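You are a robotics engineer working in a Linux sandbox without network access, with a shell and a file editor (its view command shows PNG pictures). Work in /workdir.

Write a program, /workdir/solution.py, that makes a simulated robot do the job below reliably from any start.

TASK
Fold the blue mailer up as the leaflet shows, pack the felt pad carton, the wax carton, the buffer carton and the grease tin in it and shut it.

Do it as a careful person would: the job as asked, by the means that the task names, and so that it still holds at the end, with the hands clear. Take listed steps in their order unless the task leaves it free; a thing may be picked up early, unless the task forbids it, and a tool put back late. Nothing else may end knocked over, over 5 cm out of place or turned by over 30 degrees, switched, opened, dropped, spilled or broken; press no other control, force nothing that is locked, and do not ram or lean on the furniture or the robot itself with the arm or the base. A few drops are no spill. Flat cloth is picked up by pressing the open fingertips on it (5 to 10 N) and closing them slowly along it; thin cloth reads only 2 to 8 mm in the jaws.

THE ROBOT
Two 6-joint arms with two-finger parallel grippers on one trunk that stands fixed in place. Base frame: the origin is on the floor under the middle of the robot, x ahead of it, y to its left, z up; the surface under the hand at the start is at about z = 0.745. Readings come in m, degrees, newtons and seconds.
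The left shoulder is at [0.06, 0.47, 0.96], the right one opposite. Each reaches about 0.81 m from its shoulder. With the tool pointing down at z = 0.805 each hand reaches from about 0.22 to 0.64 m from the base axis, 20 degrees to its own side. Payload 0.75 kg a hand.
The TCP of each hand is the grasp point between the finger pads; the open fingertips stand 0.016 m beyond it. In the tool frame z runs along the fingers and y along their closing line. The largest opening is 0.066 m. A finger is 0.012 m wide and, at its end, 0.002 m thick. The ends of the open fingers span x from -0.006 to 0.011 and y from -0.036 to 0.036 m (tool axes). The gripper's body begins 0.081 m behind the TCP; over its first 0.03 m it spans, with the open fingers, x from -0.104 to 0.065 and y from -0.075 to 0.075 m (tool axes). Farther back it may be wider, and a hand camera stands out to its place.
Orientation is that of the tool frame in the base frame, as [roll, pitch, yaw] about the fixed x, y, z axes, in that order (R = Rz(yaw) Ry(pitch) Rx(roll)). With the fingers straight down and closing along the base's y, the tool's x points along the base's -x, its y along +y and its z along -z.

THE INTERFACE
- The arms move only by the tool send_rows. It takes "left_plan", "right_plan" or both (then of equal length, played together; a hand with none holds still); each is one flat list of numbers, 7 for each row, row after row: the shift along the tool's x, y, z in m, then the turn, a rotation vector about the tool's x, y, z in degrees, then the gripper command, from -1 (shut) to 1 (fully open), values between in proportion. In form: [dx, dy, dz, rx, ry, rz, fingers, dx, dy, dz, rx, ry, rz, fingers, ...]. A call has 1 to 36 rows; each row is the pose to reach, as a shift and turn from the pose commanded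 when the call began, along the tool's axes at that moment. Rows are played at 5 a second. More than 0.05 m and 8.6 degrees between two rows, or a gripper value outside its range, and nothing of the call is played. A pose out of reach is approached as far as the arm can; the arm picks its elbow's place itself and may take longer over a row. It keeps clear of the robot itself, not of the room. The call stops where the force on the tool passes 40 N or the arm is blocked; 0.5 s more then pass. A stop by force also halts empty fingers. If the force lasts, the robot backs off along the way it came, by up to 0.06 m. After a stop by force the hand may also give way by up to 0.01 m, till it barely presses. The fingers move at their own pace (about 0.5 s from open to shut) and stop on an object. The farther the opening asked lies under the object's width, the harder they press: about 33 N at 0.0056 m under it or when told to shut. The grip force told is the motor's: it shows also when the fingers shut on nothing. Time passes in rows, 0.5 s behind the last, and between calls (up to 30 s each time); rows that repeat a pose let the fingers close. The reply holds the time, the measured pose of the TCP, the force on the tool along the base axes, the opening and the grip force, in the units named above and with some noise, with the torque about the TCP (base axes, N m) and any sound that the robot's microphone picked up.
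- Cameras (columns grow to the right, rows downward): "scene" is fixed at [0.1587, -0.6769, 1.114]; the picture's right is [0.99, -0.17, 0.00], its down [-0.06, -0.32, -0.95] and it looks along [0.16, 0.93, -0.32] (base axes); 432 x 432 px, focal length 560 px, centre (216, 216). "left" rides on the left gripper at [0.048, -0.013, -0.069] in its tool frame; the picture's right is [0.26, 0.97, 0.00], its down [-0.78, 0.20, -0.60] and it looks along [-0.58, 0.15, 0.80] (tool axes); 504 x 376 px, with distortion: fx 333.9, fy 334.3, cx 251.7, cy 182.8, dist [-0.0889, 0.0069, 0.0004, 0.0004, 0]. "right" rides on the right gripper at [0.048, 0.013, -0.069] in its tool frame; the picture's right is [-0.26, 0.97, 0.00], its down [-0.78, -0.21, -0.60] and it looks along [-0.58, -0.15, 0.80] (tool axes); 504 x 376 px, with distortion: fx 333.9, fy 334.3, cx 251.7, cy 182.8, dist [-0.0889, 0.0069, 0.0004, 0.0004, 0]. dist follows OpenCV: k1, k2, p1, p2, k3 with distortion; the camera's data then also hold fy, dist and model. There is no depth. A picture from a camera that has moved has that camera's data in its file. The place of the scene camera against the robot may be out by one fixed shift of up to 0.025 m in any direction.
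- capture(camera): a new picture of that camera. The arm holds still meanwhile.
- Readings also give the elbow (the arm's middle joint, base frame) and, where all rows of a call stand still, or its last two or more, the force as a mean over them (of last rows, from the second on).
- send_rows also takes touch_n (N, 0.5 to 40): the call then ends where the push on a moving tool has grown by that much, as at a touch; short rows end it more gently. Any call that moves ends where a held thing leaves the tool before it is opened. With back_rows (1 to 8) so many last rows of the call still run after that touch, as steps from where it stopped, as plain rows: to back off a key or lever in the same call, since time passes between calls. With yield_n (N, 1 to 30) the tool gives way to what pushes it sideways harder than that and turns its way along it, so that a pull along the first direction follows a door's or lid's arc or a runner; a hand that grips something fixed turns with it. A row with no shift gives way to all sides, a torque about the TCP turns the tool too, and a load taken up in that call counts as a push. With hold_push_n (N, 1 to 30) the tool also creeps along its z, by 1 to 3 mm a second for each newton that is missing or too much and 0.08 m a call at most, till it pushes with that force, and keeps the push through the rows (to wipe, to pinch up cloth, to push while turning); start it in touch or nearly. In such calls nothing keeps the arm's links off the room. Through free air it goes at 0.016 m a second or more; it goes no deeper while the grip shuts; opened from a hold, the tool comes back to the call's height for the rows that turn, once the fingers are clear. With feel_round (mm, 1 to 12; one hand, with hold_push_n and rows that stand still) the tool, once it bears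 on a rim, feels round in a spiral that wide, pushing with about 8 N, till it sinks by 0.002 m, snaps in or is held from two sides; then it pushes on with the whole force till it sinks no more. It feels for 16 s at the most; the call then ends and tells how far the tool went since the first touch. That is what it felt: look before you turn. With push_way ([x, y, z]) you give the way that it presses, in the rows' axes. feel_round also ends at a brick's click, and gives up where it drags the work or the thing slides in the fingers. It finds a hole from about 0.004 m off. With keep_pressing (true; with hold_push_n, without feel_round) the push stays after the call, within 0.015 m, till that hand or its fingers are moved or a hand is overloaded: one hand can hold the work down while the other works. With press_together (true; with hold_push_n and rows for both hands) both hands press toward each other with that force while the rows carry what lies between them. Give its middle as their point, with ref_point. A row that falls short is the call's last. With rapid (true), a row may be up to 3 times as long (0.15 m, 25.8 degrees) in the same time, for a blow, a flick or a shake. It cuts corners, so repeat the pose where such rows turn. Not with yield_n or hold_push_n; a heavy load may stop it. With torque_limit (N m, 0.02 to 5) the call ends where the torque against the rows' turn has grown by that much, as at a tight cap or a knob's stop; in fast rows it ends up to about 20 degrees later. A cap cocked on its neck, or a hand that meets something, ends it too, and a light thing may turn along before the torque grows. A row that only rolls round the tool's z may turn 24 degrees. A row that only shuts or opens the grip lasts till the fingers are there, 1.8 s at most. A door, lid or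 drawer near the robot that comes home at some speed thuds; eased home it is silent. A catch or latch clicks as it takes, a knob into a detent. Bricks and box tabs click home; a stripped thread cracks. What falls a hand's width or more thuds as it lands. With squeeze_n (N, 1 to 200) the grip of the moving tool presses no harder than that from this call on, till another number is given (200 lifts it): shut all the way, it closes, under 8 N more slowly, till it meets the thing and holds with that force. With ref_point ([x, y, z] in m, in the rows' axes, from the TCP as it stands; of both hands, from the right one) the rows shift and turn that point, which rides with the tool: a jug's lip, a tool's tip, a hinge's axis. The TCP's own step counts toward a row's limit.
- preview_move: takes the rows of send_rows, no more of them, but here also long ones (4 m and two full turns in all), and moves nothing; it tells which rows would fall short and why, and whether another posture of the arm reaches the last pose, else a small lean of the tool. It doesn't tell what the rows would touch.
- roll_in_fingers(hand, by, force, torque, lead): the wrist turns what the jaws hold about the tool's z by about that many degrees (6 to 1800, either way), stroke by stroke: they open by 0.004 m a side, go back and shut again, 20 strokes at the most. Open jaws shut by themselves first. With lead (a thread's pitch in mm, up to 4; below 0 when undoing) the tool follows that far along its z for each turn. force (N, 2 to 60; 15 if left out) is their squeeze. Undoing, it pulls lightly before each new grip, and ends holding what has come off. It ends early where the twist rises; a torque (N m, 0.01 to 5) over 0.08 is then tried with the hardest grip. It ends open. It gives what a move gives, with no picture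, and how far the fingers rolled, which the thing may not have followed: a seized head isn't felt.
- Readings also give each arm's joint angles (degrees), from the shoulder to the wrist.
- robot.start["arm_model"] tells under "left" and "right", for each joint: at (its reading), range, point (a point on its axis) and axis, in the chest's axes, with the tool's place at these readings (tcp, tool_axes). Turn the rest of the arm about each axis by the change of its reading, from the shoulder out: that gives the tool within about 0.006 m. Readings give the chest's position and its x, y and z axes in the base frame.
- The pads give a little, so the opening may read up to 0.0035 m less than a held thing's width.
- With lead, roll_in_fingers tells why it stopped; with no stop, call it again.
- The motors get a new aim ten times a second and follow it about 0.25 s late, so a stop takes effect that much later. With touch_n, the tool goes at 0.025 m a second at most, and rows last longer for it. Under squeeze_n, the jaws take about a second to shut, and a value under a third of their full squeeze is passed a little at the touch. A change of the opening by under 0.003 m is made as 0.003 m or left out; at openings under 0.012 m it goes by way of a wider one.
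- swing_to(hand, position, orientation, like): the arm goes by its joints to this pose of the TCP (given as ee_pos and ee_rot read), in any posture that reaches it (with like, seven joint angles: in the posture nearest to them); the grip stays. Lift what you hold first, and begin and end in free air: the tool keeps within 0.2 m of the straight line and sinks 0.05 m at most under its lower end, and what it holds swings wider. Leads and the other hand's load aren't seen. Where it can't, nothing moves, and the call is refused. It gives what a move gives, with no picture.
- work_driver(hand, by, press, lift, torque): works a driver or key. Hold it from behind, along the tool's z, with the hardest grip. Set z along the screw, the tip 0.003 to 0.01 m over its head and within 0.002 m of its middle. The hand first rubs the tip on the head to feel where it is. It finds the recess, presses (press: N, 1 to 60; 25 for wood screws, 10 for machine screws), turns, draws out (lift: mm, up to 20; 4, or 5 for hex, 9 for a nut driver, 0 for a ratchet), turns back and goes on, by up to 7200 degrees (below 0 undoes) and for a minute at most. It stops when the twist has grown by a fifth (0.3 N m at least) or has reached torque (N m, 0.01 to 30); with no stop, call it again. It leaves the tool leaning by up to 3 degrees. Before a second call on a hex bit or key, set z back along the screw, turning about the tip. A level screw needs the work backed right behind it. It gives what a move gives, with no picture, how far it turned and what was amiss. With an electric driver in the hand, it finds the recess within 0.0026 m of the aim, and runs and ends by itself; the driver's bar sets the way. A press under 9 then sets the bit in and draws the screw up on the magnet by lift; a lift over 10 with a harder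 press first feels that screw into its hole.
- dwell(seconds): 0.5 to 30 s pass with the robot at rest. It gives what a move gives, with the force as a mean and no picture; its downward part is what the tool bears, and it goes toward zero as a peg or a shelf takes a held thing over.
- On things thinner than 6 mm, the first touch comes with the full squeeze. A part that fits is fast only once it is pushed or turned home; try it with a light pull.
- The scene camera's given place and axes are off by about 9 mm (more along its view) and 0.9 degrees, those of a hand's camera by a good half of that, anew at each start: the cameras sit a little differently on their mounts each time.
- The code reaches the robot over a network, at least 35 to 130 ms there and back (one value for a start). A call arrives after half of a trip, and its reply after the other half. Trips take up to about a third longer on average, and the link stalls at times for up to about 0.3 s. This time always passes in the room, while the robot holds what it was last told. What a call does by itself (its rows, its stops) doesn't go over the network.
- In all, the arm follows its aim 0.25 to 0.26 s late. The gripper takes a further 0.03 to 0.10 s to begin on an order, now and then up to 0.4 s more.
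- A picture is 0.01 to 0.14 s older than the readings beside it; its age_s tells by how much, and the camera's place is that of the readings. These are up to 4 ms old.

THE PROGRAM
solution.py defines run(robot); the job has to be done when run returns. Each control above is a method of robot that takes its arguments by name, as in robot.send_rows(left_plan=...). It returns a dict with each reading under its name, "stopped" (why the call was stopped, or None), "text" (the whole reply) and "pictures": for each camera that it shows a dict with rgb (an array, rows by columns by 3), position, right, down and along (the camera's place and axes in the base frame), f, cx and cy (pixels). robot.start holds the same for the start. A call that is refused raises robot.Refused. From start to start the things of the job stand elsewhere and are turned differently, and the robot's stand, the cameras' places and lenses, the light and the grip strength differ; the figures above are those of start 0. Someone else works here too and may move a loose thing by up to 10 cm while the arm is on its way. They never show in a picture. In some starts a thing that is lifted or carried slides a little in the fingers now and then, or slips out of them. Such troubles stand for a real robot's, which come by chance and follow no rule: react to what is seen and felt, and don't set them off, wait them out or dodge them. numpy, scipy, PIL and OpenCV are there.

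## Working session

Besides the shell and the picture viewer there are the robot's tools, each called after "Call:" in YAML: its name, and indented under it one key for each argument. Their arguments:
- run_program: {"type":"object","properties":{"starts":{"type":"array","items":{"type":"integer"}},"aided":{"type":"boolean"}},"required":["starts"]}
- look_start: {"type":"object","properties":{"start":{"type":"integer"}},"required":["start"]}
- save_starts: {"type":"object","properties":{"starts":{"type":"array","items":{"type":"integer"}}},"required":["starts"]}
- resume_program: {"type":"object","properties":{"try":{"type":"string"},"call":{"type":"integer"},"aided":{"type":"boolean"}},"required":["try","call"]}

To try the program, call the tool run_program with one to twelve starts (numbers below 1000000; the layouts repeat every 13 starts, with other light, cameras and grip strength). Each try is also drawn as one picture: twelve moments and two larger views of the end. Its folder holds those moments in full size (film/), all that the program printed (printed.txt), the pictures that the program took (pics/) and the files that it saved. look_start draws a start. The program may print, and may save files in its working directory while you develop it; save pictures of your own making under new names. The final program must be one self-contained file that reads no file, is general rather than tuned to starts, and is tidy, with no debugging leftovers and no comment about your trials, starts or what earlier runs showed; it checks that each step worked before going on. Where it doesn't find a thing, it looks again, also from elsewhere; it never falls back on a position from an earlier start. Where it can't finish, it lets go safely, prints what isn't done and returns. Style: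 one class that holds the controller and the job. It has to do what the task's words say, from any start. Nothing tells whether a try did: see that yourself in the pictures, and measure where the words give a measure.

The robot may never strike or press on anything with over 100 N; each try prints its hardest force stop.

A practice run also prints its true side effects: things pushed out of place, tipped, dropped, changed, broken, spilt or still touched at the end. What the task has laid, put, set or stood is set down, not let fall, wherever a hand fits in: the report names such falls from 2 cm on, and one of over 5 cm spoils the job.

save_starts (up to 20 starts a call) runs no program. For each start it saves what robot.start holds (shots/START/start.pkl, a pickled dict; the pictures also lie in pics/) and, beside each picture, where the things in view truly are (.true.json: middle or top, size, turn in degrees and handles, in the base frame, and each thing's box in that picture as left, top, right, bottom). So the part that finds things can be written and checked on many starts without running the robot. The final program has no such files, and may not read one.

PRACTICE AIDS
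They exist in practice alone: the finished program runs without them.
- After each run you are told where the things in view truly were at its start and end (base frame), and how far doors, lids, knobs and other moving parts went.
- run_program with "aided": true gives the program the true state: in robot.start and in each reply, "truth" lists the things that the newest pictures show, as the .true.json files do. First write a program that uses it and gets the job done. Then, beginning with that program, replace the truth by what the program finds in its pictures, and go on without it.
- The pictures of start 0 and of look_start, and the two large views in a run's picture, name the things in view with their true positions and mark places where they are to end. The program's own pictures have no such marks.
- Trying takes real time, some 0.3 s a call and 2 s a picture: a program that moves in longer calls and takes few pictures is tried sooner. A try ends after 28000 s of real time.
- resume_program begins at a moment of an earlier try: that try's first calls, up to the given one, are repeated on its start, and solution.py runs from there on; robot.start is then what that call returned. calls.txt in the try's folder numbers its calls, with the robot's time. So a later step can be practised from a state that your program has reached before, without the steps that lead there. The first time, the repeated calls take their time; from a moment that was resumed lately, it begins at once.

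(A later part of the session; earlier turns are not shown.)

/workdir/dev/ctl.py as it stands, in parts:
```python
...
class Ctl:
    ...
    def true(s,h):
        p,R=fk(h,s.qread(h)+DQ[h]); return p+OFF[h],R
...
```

Call:
resume_program:
  try: "039_start4"
  call: 107
  aided: true

```text
start 4: the program ran to its end; ended at 250 s after 47 calls; force stops 0; side effects: none; picture: runs/040_start4/film.png
truly, at the start (base frame, m): blue mailer middle [0.386, 0.152, 0.746], turned -84.0 degrees; felt pad carton middle [0.424, -0.345, 0.763], turned -169.0 degrees; blue mailer inside top [0.389, 0.152, 0.748], turned -84.0 degrees; wax carton middle [0.411, -0.278, 0.763], turned -169.0 degrees; buffer carton middle [0.398, -0.213, 0.763], turned -169.0 degrees; grease tin middle [0.343, -0.153, 0.763], turned -169.0 degrees; blue mailer front wall middle [0.292, 0.143, 0.746], turned to 0.0 degrees (shut 90.0, open 0.0); blue mailer right front ear middle [0.306, 0.016, 0.746], turned to -0.0 degrees (shut 90.0, open 0.0); blue mailer right outer wall middle [0.399, 0.017, 0.746], turned to 0.0 degrees (shut 90.0, open 0.0); blue mailer right wall top middle [0.402, -0.019, 0.746], turned to 0.0 degrees (shut 90.0, open 0.0); blue mailer back wall middle [0.479, 0.161, 0.746], turned to -0.0 degrees (shut 90.0, open 0.0); spares board middle [0.405, -0.249, 0.749], turned -169.0 degrees; blue mailer right back ear middle [0.49, 0.034, 0.746], turned to 0.0 degrees (shut 90.0, open 0.0); blue mailer left front ear middle [0.281, 0.27, 0.746], turned to -0.0 degrees (shut 90.0, open 0.0); blue mailer right inner wall middle [0.406, -0.054, 0.746], turned to 0.0 degrees (shut 90.0, open 0.0); blue mailer left outer wall middle [0.372, 0.287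, 0.746], turned to 0.0 degrees (shut 90.0, open 0.0)
truly, at the end (base frame, m): blue mailer middle [0.411, 0.167, 0.746], turned -73.0 degrees; felt pad carton middle [0.424, -0.345, 0.763], turned -169.0 degrees; blue mailer inside top [0.415, 0.168, 0.748], turned -73.0 degrees; wax carton middle [0.411, -0.279, 0.763], turned -169.0 degrees; buffer carton middle [0.398, -0.214, 0.763], turned -169.0 degrees; grease tin middle [0.344, -0.153, 0.763], turned -169.0 degrees; blue mailer right inner wall middle [0.472, -0.031, 0.747], turned to 0.0 degrees (shut 90.0, open 0.0); blue mailer right wall top middle [0.461, 0.003, 0.747], turned to 0.3 degrees (shut 90.0, open 0.0); blue mailer right lid wing middle [0.516, 0.078, 0.872], turned to 10.6 degrees (shut 90.0, open 0.0); blue mailer lid middle [0.486, 0.19, 0.87], turned to -1.3 degrees (shut 90.0, open 0.0); blue mailer right back ear middle [0.496, 0.064, 0.779], turned to 31.4 degrees (shut 90.0, open 0.0); blue mailer right front ear middle [0.394, 0.053, 0.786], turned to 81.4 degrees (shut 90.0, open 0.0); blue mailer left front ear middle [0.334, 0.251, 0.786], turned to 83.1 degrees (shut 90.0, open 0.0); blue mailer right outer wall middle [0.451, 0.037, 0.747], turned to 0.0 degrees (shut 90.0, open 0.0); blue mailer front wall middle [0.34, 0.145, 0.776], turned to 65.1 degrees (shut 90.0, open 0.0); blue mailer left back ear middle [0.417, 0.281, 0.781], turned to 73.8 degrees (shut 90.0, open 0.0)
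truly, parts that move: blue mailer front wall turns from 90 (shut) to 0 (open) degrees: 0 at the start, 0 to 149.3 on the way, 65.1 at the end; blue mailer right front ear turns from 90 (shut) to 0 (open) degrees: -0 at the start, -35 to 159.5 on the way, 81.4 at the end; blue mailer right outer wall turns from 90 (shut) to 0 (open) degrees: 0 at the start, 0 to 0 on the way, 0 at the end; blue mailer right wall top turns from 90 (shut) to 0 (open) degrees: 0 at the start, 0 to 0.3 on the way, 0.3 at the end; blue mailer back wall turns from 90 (shut) to 0 (open) degrees: -0 at the start, -0 to 90.3 on the way, 83.5 at the end; blue mailer right back ear turns from 90 (shut) to 0 (open) degrees: 0 at the start, -11.2 to 33.7 on the way, 31.4 at the end; blue mailer left front ear turns from 90 (shut) to 0 (open) degrees: -0 at the start, -35 to 162.6 on the way, 83.1 at the end; blue mailer right inner wall turns from 90 (shut) to 0 (open) degrees: 0 at the start, 0 to 0 on the way, 0 at the end
hold r [ -7.3 -68.4   1.5] e [-2.3 -3.4 -1.5] F [-6. -6. 17.] w 32.9  M[0.397, 0.155, 0.746] 8 t0 rfe=-16.6 rbe=-11.2 fw=80.7 bw=76.7 lfe=-16.6 liw=0.8 rLw=-1.7 
45 l [-50.1 135.9  36. ] e [-2.  -0.1 -1. ] F [-7.  2.  3.] w 0.0  lfe=32.1 lwt=0.8 fw=87.2 
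105 l [-31.3  94.1  41. ] e [-2.6 -1.8 -0.1] F [-5.  5.  4.] w 0.0  lfe=104.5 fw=83.2 lbe=-9 
160 l [-51.6  64.9  36.4] e [-7.8 -1.6 -1.6] F [ 2. -0.  4.] w 0.0  lfe=162.6 fw=73 
rest l [-39.7 168.5  97.7] e [-1.   0.7 -1.3] F [ 4. -2. -5.] w 0.0  M[0.398, 0.155, 0.746] 8 t0 lfe=83.1 
45 l [ 46.4 135.6  35.5] e [-1.7 -0.5 -1.6] F [ 8. -0. -6.] w 0.0  M[0.398, 0.156, 0.746] 8 t0 lbe=37.6 
105 l [26.7 93.7 42.2] e [-2.1 -2.2  1. ] F [-6.  4.  3.] w 0.0  lbe=101.5 bw=85.5 
160 l [47.9 68.8 38.1] e [4.2 2.2 0.1] F [-8.  5.  3.] w 0.0  lbe=145.8 bw=66.4 
rest l [ 38.1 167.9  99. ] e [-0.5  0.1 -0.1] F [ 6. -2. -4.] w 0.0  lbe=73.9 
hold l [-13.2  29.1   2.3] e [-5.2  4.1 -0.7] F [-3.  4. 21.] w 33.1  
45 r [ -50.1 -135.4   36. ] e [-2.   0.7 -1.1] F [-9. -7.  2.] w 0.0  rfe=34.1 fw=85.5 
105 r [-32.7 -93.8  42.7] e [-4.   2.1  1.5] F [-9. -9.  2.] w 0.0  rfe=103.9 fw=81.4 
160 r [-57.2 -62.3  36.4] e [-13.5   4.2  -1.6] F [ -7. -10.   3.] w 0.0  rfe=159.5 fw=65.1 
rest r [ -39.8 -168.6   93.6] e [-1.1 -0.8 -5.5] F [ 8.  6. -4.] w 0.0  rfe=81.4 
45 r [  48.8 -141.7   29.3] e [ 0.7 -5.6 -7.8] F [14.  6. -7.] w 0.0  rbe=27.4 bw=90.3 rLw=-0.7 
105 r [  58.2 -130.7   35.9] e [ 29.5 -34.7  -5.3] F [-10. -18.   1.] w 0.0  M[0.403, 0.16, 0.749] 11 t1 rbe=33.7 rLw=3.7 
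160 r [  91.2 -112.8   37.3] e [ 47.4 -46.3  -0.6] F [-11. -19.   2.] w 0.0  M[0.412, 0.168, 0.75] 17 t2 rbe=30.5 bw=87 
rest r [  38.3 -168.4   93.8] e [-0.3 -0.7 -5.2] F [10.  6. -5.] w 0.0  M[0.412, 0.169, 0.746] 17 t0 bw=83.5 rLw=10.6 rbe=31.4 L=-1.3
```

```bash
cd /workdir
cat dev/lay.py; python3 dev/lay.py
```

```text
import json,glob,numpy as np,cv2,sys
sys.path.insert(0,'/workdir/dev')
from kin import *
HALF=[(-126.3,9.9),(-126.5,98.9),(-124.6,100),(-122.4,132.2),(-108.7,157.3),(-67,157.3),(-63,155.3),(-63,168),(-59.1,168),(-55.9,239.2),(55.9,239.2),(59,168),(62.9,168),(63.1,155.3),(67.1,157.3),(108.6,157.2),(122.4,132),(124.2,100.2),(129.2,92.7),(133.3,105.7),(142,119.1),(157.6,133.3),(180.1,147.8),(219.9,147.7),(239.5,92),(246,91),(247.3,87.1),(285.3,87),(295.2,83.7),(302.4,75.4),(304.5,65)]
OUT=np.array(HALF+[(u,-v) for u,v in HALF[::-1]])/1000
def things(n):
    T={}
    for f in glob.glob(f'/workdir/shots/{n}/pics/*.true.json'):
        for t in json.load(open(f))['things']: T[t['name']]=t
    return T
if __name__=='__main__':
    import pickle
    ims=[]
    for n in range(13):
        T=things(n); S=300; im=np.full((330,300,3),255,np.uint8)
        st=pickle.load(open(f'/workdir/shots/{n}/start.pkl','rb')); p=st['pictures']['scene']
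        xs=np.arange(300)/S; ys=.65-np.arange(330)/S
        X,Y=np.meshgrid(xs,ys); P=np.stack([X,Y,0*X+.745],-1)-p['position']
        z=P@p['along']; uu=p['cx']+p['f']*(P@p['right'])/z; vv=p['cy']+p['f']*(P@p['down'])/z
        uu[z<.05]=-1
        im=cv2.remap(p['rgb'][...,::-1].copy(),uu.astype('f'),vv.astype('f'),cv2.INTER_LINEAR,borderValue=(255,255,255))
        px=lambda q:np.int32(np.c_[np.array(q)[:,0]*S,(.65-np.array(q)[:,1])*S])
        m=T['blue mailer']; cv2.polylines(im,[px(OUT@Rz(m['yaw']+90)[:2,:2].T+m['centre'][:2])],True,(255,0,0))
        o=f"{n} M {m['centre'][:2]} {m['yaw']+90:.0f}"
        for k in ('spares board','felt pad carton','wax carton','buffer carton','grease tin'):
            if k not in T: o+=' ?'; continue
            t=T[k]; c=np.array([[1,1],[1,-1],[-1,-1],[-1,1]])*t['size'][:2]/2
            cv2.polylines(im,[px(c@Rz(t['yaw'])[:2,:2].T+t['centre'][:2])],True,(0,0,255)); o+=f" {k[:3]} {t['centre'][:2]}"+(f" {(t['yaw']+90)%180-90:.0f}" if k[0]=='s' else '')
        for h in SH: cv2.circle(im,tuple(px([SH[h][:2]])[0].tolist()),int(.6*S),(0,160,0))
        cv2.line(im,(int(.17*S),0),(int(.17*S),330),(0,0,0)); cv2.putText(im,str(n),(5,20),0,.7,(0,0,255),2)
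        print(o); ims.append(im)
    ims+=[ims[0]*0]*2
    cv2.imwrite('/tmp/a.png',np.vstack([np.hstack(ims[i:i+5]) for i in (0,5,10)]))
0 M [0.284, 0.305] -6 spa [0.364, -0.129] -20 fel [0.331, -0.221] wax [0.354, -0.157] buf [0.376, -0.095] gre [0.361, -0.015]
1 M [0.404, 0.181] 15 spa [0.6, -0.284] 64 fel [0.688, -0.327] wax [0.627, -0.297] buf [0.568, -0.268] gre [0.487, -0.275]
2 M [0.316, 0.228] 18 spa [0.39, -0.213] 0 fel [0.39, -0.311] wax [0.39, -0.243] buf [0.39, -0.177] gre [0.348, -0.107]
3 M [0.377, 0.241] -11 spa [0.389, -0.183] 40 fel [0.452, -0.258] wax [0.408, -0.206] buf [0.366, -0.156] gre [0.288, -0.129]
4 M [0.386, 0.152] 6 spa [0.405, -0.249] 11 fel [0.424, -0.345] wax [0.411, -0.278] buf [0.398, -0.213] gre [0.343, -0.153]
5 M [0.372, 0.346] -5 ? fel [0.607, -0.103] wax [0.543, -0.127] buf [0.481, -0.151] gre [0.431, -0.215]
6 M [0.36, 0.341] 26 spa [0.453, -0.015] 79 fel [0.549, -0.035] wax [0.483, -0.021] buf [0.418, -0.008] gre [0.341, -0.036]
7 M [0.34, 0.239] 5 spa [0.445, -0.186] 33 fel [0.499, -0.268] wax [0.462, -0.211] buf [0.425, -0.156] gre [0.352, -0.12]
8 M [0.322, 0.092] 15 spa [0.439, -0.308] -23 fel [0.477, -0.218] wax [0.45, -0.281] buf [0.425, -0.341] gre [0.436, -0.422]
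9 M [0.261, 0.257] -12 spa [0.371, -0.098] 78 fel [0.467, -0.118] wax [0.4, -0.104] buf [0.336, -0.09] gre [0.259, -0.117]
10 M [0.286, 0.108] 21 spa [0.479, -0.256] 71 fel [0.572, -0.287] wax [0.507, -0.266] buf [0.444, -0.245] gre [0.365, -0.262]
11 M [0.374, 0.177] 18 spa [0.433, -0.143] 88 fel [0.335, -0.14] wax [0.403, -0.142] buf [0.469, -0.145] gre [0.54, -0.105]
12 M [0.431, 0.313] 19 ? fel [0.464, -0.048] wax [0.513, -0.095] buf [0.56, -0.141] gre [0.64, -0.159]
```

View /tmp/a.png

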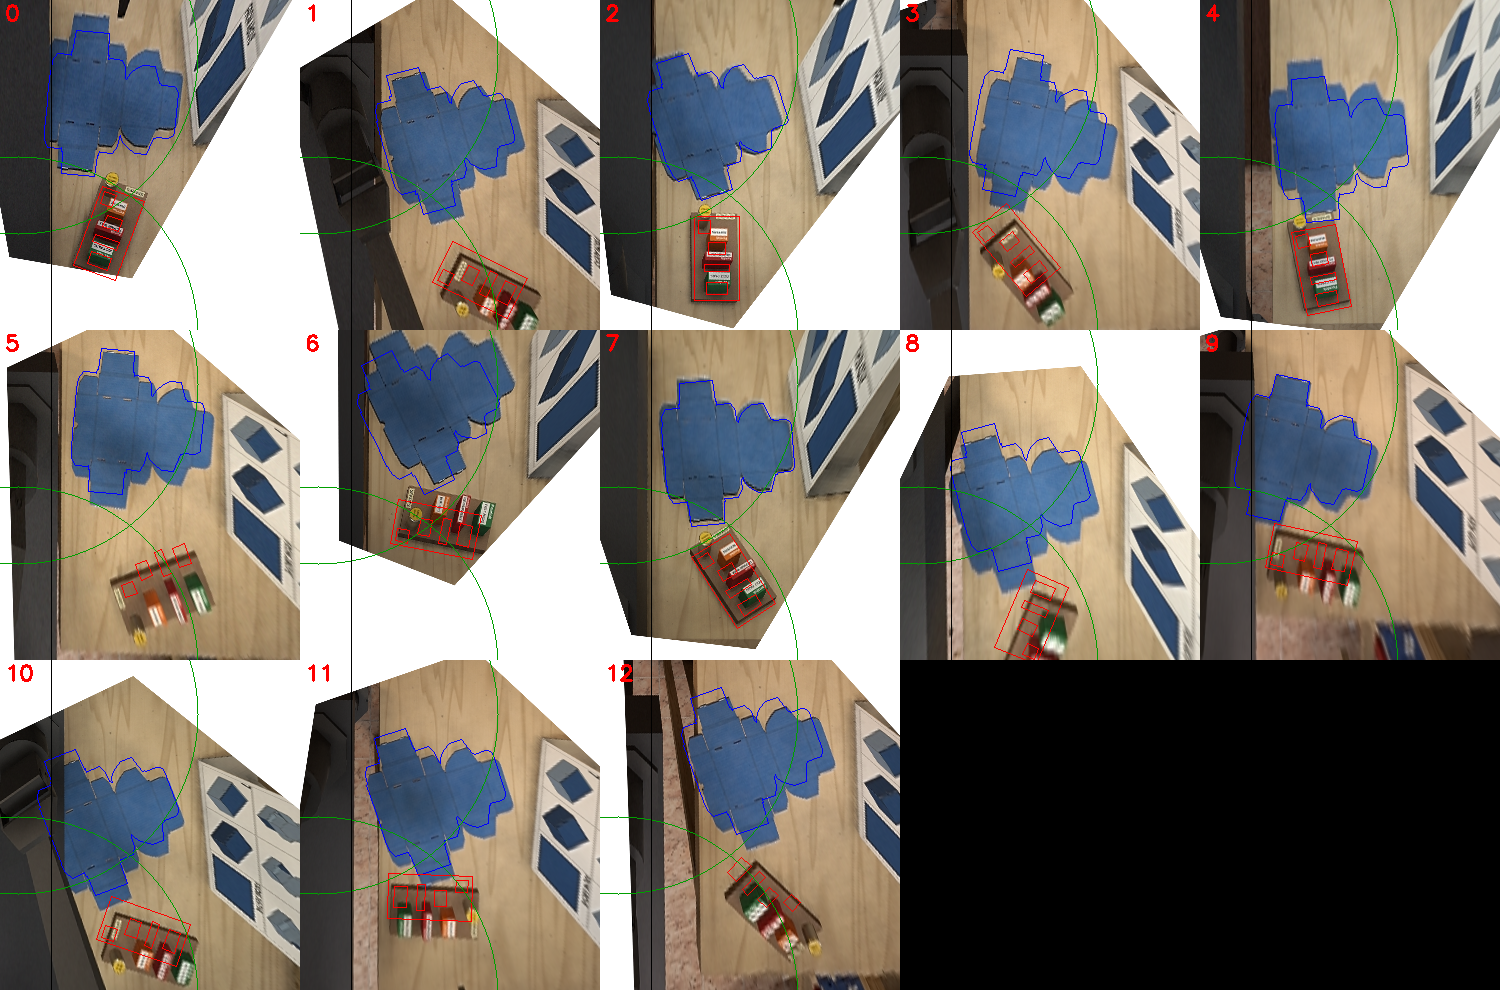

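```bash
cd /workdir; python3 - <<'E'
import pickle,json,glob,numpy as np
for n in range(13):
    s=pickle.load(open(f'shots/{n}/start.pkl','rb'))
    T={}
    for f in glob.glob(f'shots/{n}/pics/*.true.json'):
        for t in json.load(open(f))['things']: T[t['name']]=t
    print(n,s['chest position'],T['blue mailer']['centre'][2],np.round(s['pictures']['scene']['position'],2),np.round(s['pictures']['scene']['f']),s['left_ee_pos'],s['right_ee_pos'])
print(s.keys()); print(T['blue mailer']); print(T['blue mailer lid'] if 'blue mailer lid' in T else ''); print(s['arm_model']['left'])
E
tail -5 runs/040_start4/calls.txt | cut -c1-200; grep -n "swing" runs/040_start4/calls.txt | tail -8 | cut -c1-120
```

```text
0 [0.0, 0.0001, 0.9599] 0.746 [ 0.16 -0.68  1.11] 560.0 [0.361, 0.2104, 0.973] [0.2816, -0.0584, 0.9488]
1 [-0.0002, -0.0001, 0.9601] 0.746 [-0.11  1.08  1.34] 594.0 [0.28, 0.0742, 1.044] [0.4521, -0.3141, 0.9922]
2 [0.0001, -0.0, 0.9598] 0.746 [ 0.13 -0.77  1.1 ] 500.0 [0.325, 0.1403, 1.0383] [0.3899, -0.2186, 0.9777]
3 [-0.0002, 0.0, 0.9601] 0.746 [0.02 1.2  1.31] 517.0 [0.2742, 0.0943, 1.0727] [0.4006, -0.225, 1.0223]
4 [-0.0, 0.0001, 0.9599] 0.746 [ 0.28 -0.82  1.21] 447.0 [0.3368, 0.1054, 1.0043] [0.3629, -0.2061, 1.0426]
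5 [-0.0001, 0.0001, 0.96] 0.746 [0.1  0.95 1.2 ] 441.0 [0.3718, 0.2535, 1.0337] [0.3568, -0.677, 0.9942]
6 [0.0001, 0.0001, 0.9601] 0.746 [ 0.16 -0.54  1.07] 536.0 [0.3381, 0.334, 1.0572] [0.351, -0.0089, 0.9901]
7 [0.0, 0.0001, 0.9602] 0.746 [ 0.27 -0.76  1.06] 455.0 [0.3311, 0.123, 1.0058] [0.323, -0.1424, 1.0392]
8 [-0.0, 0.0001, 0.9601] 0.746 [0.36 0.82 1.05] 364.0 [0.2881, 0.0266, 1.0704] [0.4253, -0.355, 0.9798]
9 [0.0001, 0.0, 0.96] 0.746 [0.14 1.   1.13] 356.0 [0.3549, 0.2207, 1.0424] [0.2769, -0.0803, 1.0482]
10 [0.0002, -0.0001, 0.96] 0.746 [0.05 0.74 1.27] 386.0 [0.3505, 0.0428, 1.0127] [0.4454, -0.3264, 0.9852]
11 [0.0, -0.0001, 0.9601] 0.746 [0.22 0.87 1.21] 363.0 [0.3726, 0.1884, 0.9769] [0.3343, -0.1125, 0.9786]
12 [0.0002, -0.0001, 0.96] 0.746 [0.11 1.29 1.23] 556.0 [0.3186, 0.1542, 1.0528] [0.3582, -0.6765, 1.0331]
dict_keys(['stopped', 'text', 'time_s', 'left_ee_pos', 'left_ee_rot', 'left_force', 'left_moment', 'left_width', 'left_finger_force', 'left_joint angles', 'left_elbow', 'right_ee_pos', 'right_ee_rot', 'right_force', 'right_moment', 'right_width', 'right_finger_force', 'right_joint angles', 'right_elbow', 'chest position', 'chest axes', 'pictures', 'arm_model'])
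{'name': 'blue mailer', 'centre': [0.431, 0.313, 0.746], 'size': [0.206, 0.123, 0.003], 'yaw': -71.0, 'tilt': 0, 'foot_top_z': [0.745, 0.748], 'box': [267, 85, 444, 180]}

{'at': [50.7, 10.34, 0.0, 78.12, 0.02, 92.77, 50.51], 'range': [[-175.0, 175.0], [-104.0, 70.0], [0.0, 0.0], [2.0, 178.0], [-175.0, 175.0], [-105.0, 126.0], [-175.0, 175.0]], 'point': [[0.06, 0.47, -0.048], [0.06, 0.47, 0.0], [0.06, 0.47, 0.0], [0.1312, 0.383, 0.2844], [0.2579, 0.2283, 0.2898], [0.3212, 0.1509, 0.2925], [0.3197, 0.1527, 0.1878]], 'axis': [[0.0, 0.0, -1.0], [0.7738, 0.6334, 0.0], [0.0, 0.0, 0.0], [0.7738, 0.6334, 0.0], [-0.6332, 0.7735, -0.0269], [0.7738, 0.6334, -0.0004], [0.0139, -0.0164, 0.9998]], 'slides': [False, False, False, False, False, False, False], 'tcp': [0.3185, 0.1542, 0.0928], 'tool_axes': [[-0.9999, 0.0024, 0.0132], [0.0026, 0.9999, 0.0163], [-0.0131, 0.0164, -0.9998]]}
150 247.7 s send_rows
151 249.9 s send_rows
152 249.9 s capture
153 250.0 s capture
154 250.0 s capture
109:109 177.8 s swing_to
110:110 178.5 s swing_to
112:112 182.6 s swing_to
113:113 183.9 s swing_to
123:123 201.7 s swing_to
133:133 218.4 s swing_to
136:136 224.5 s swing_to
144:144 236.9 s swing_to
```

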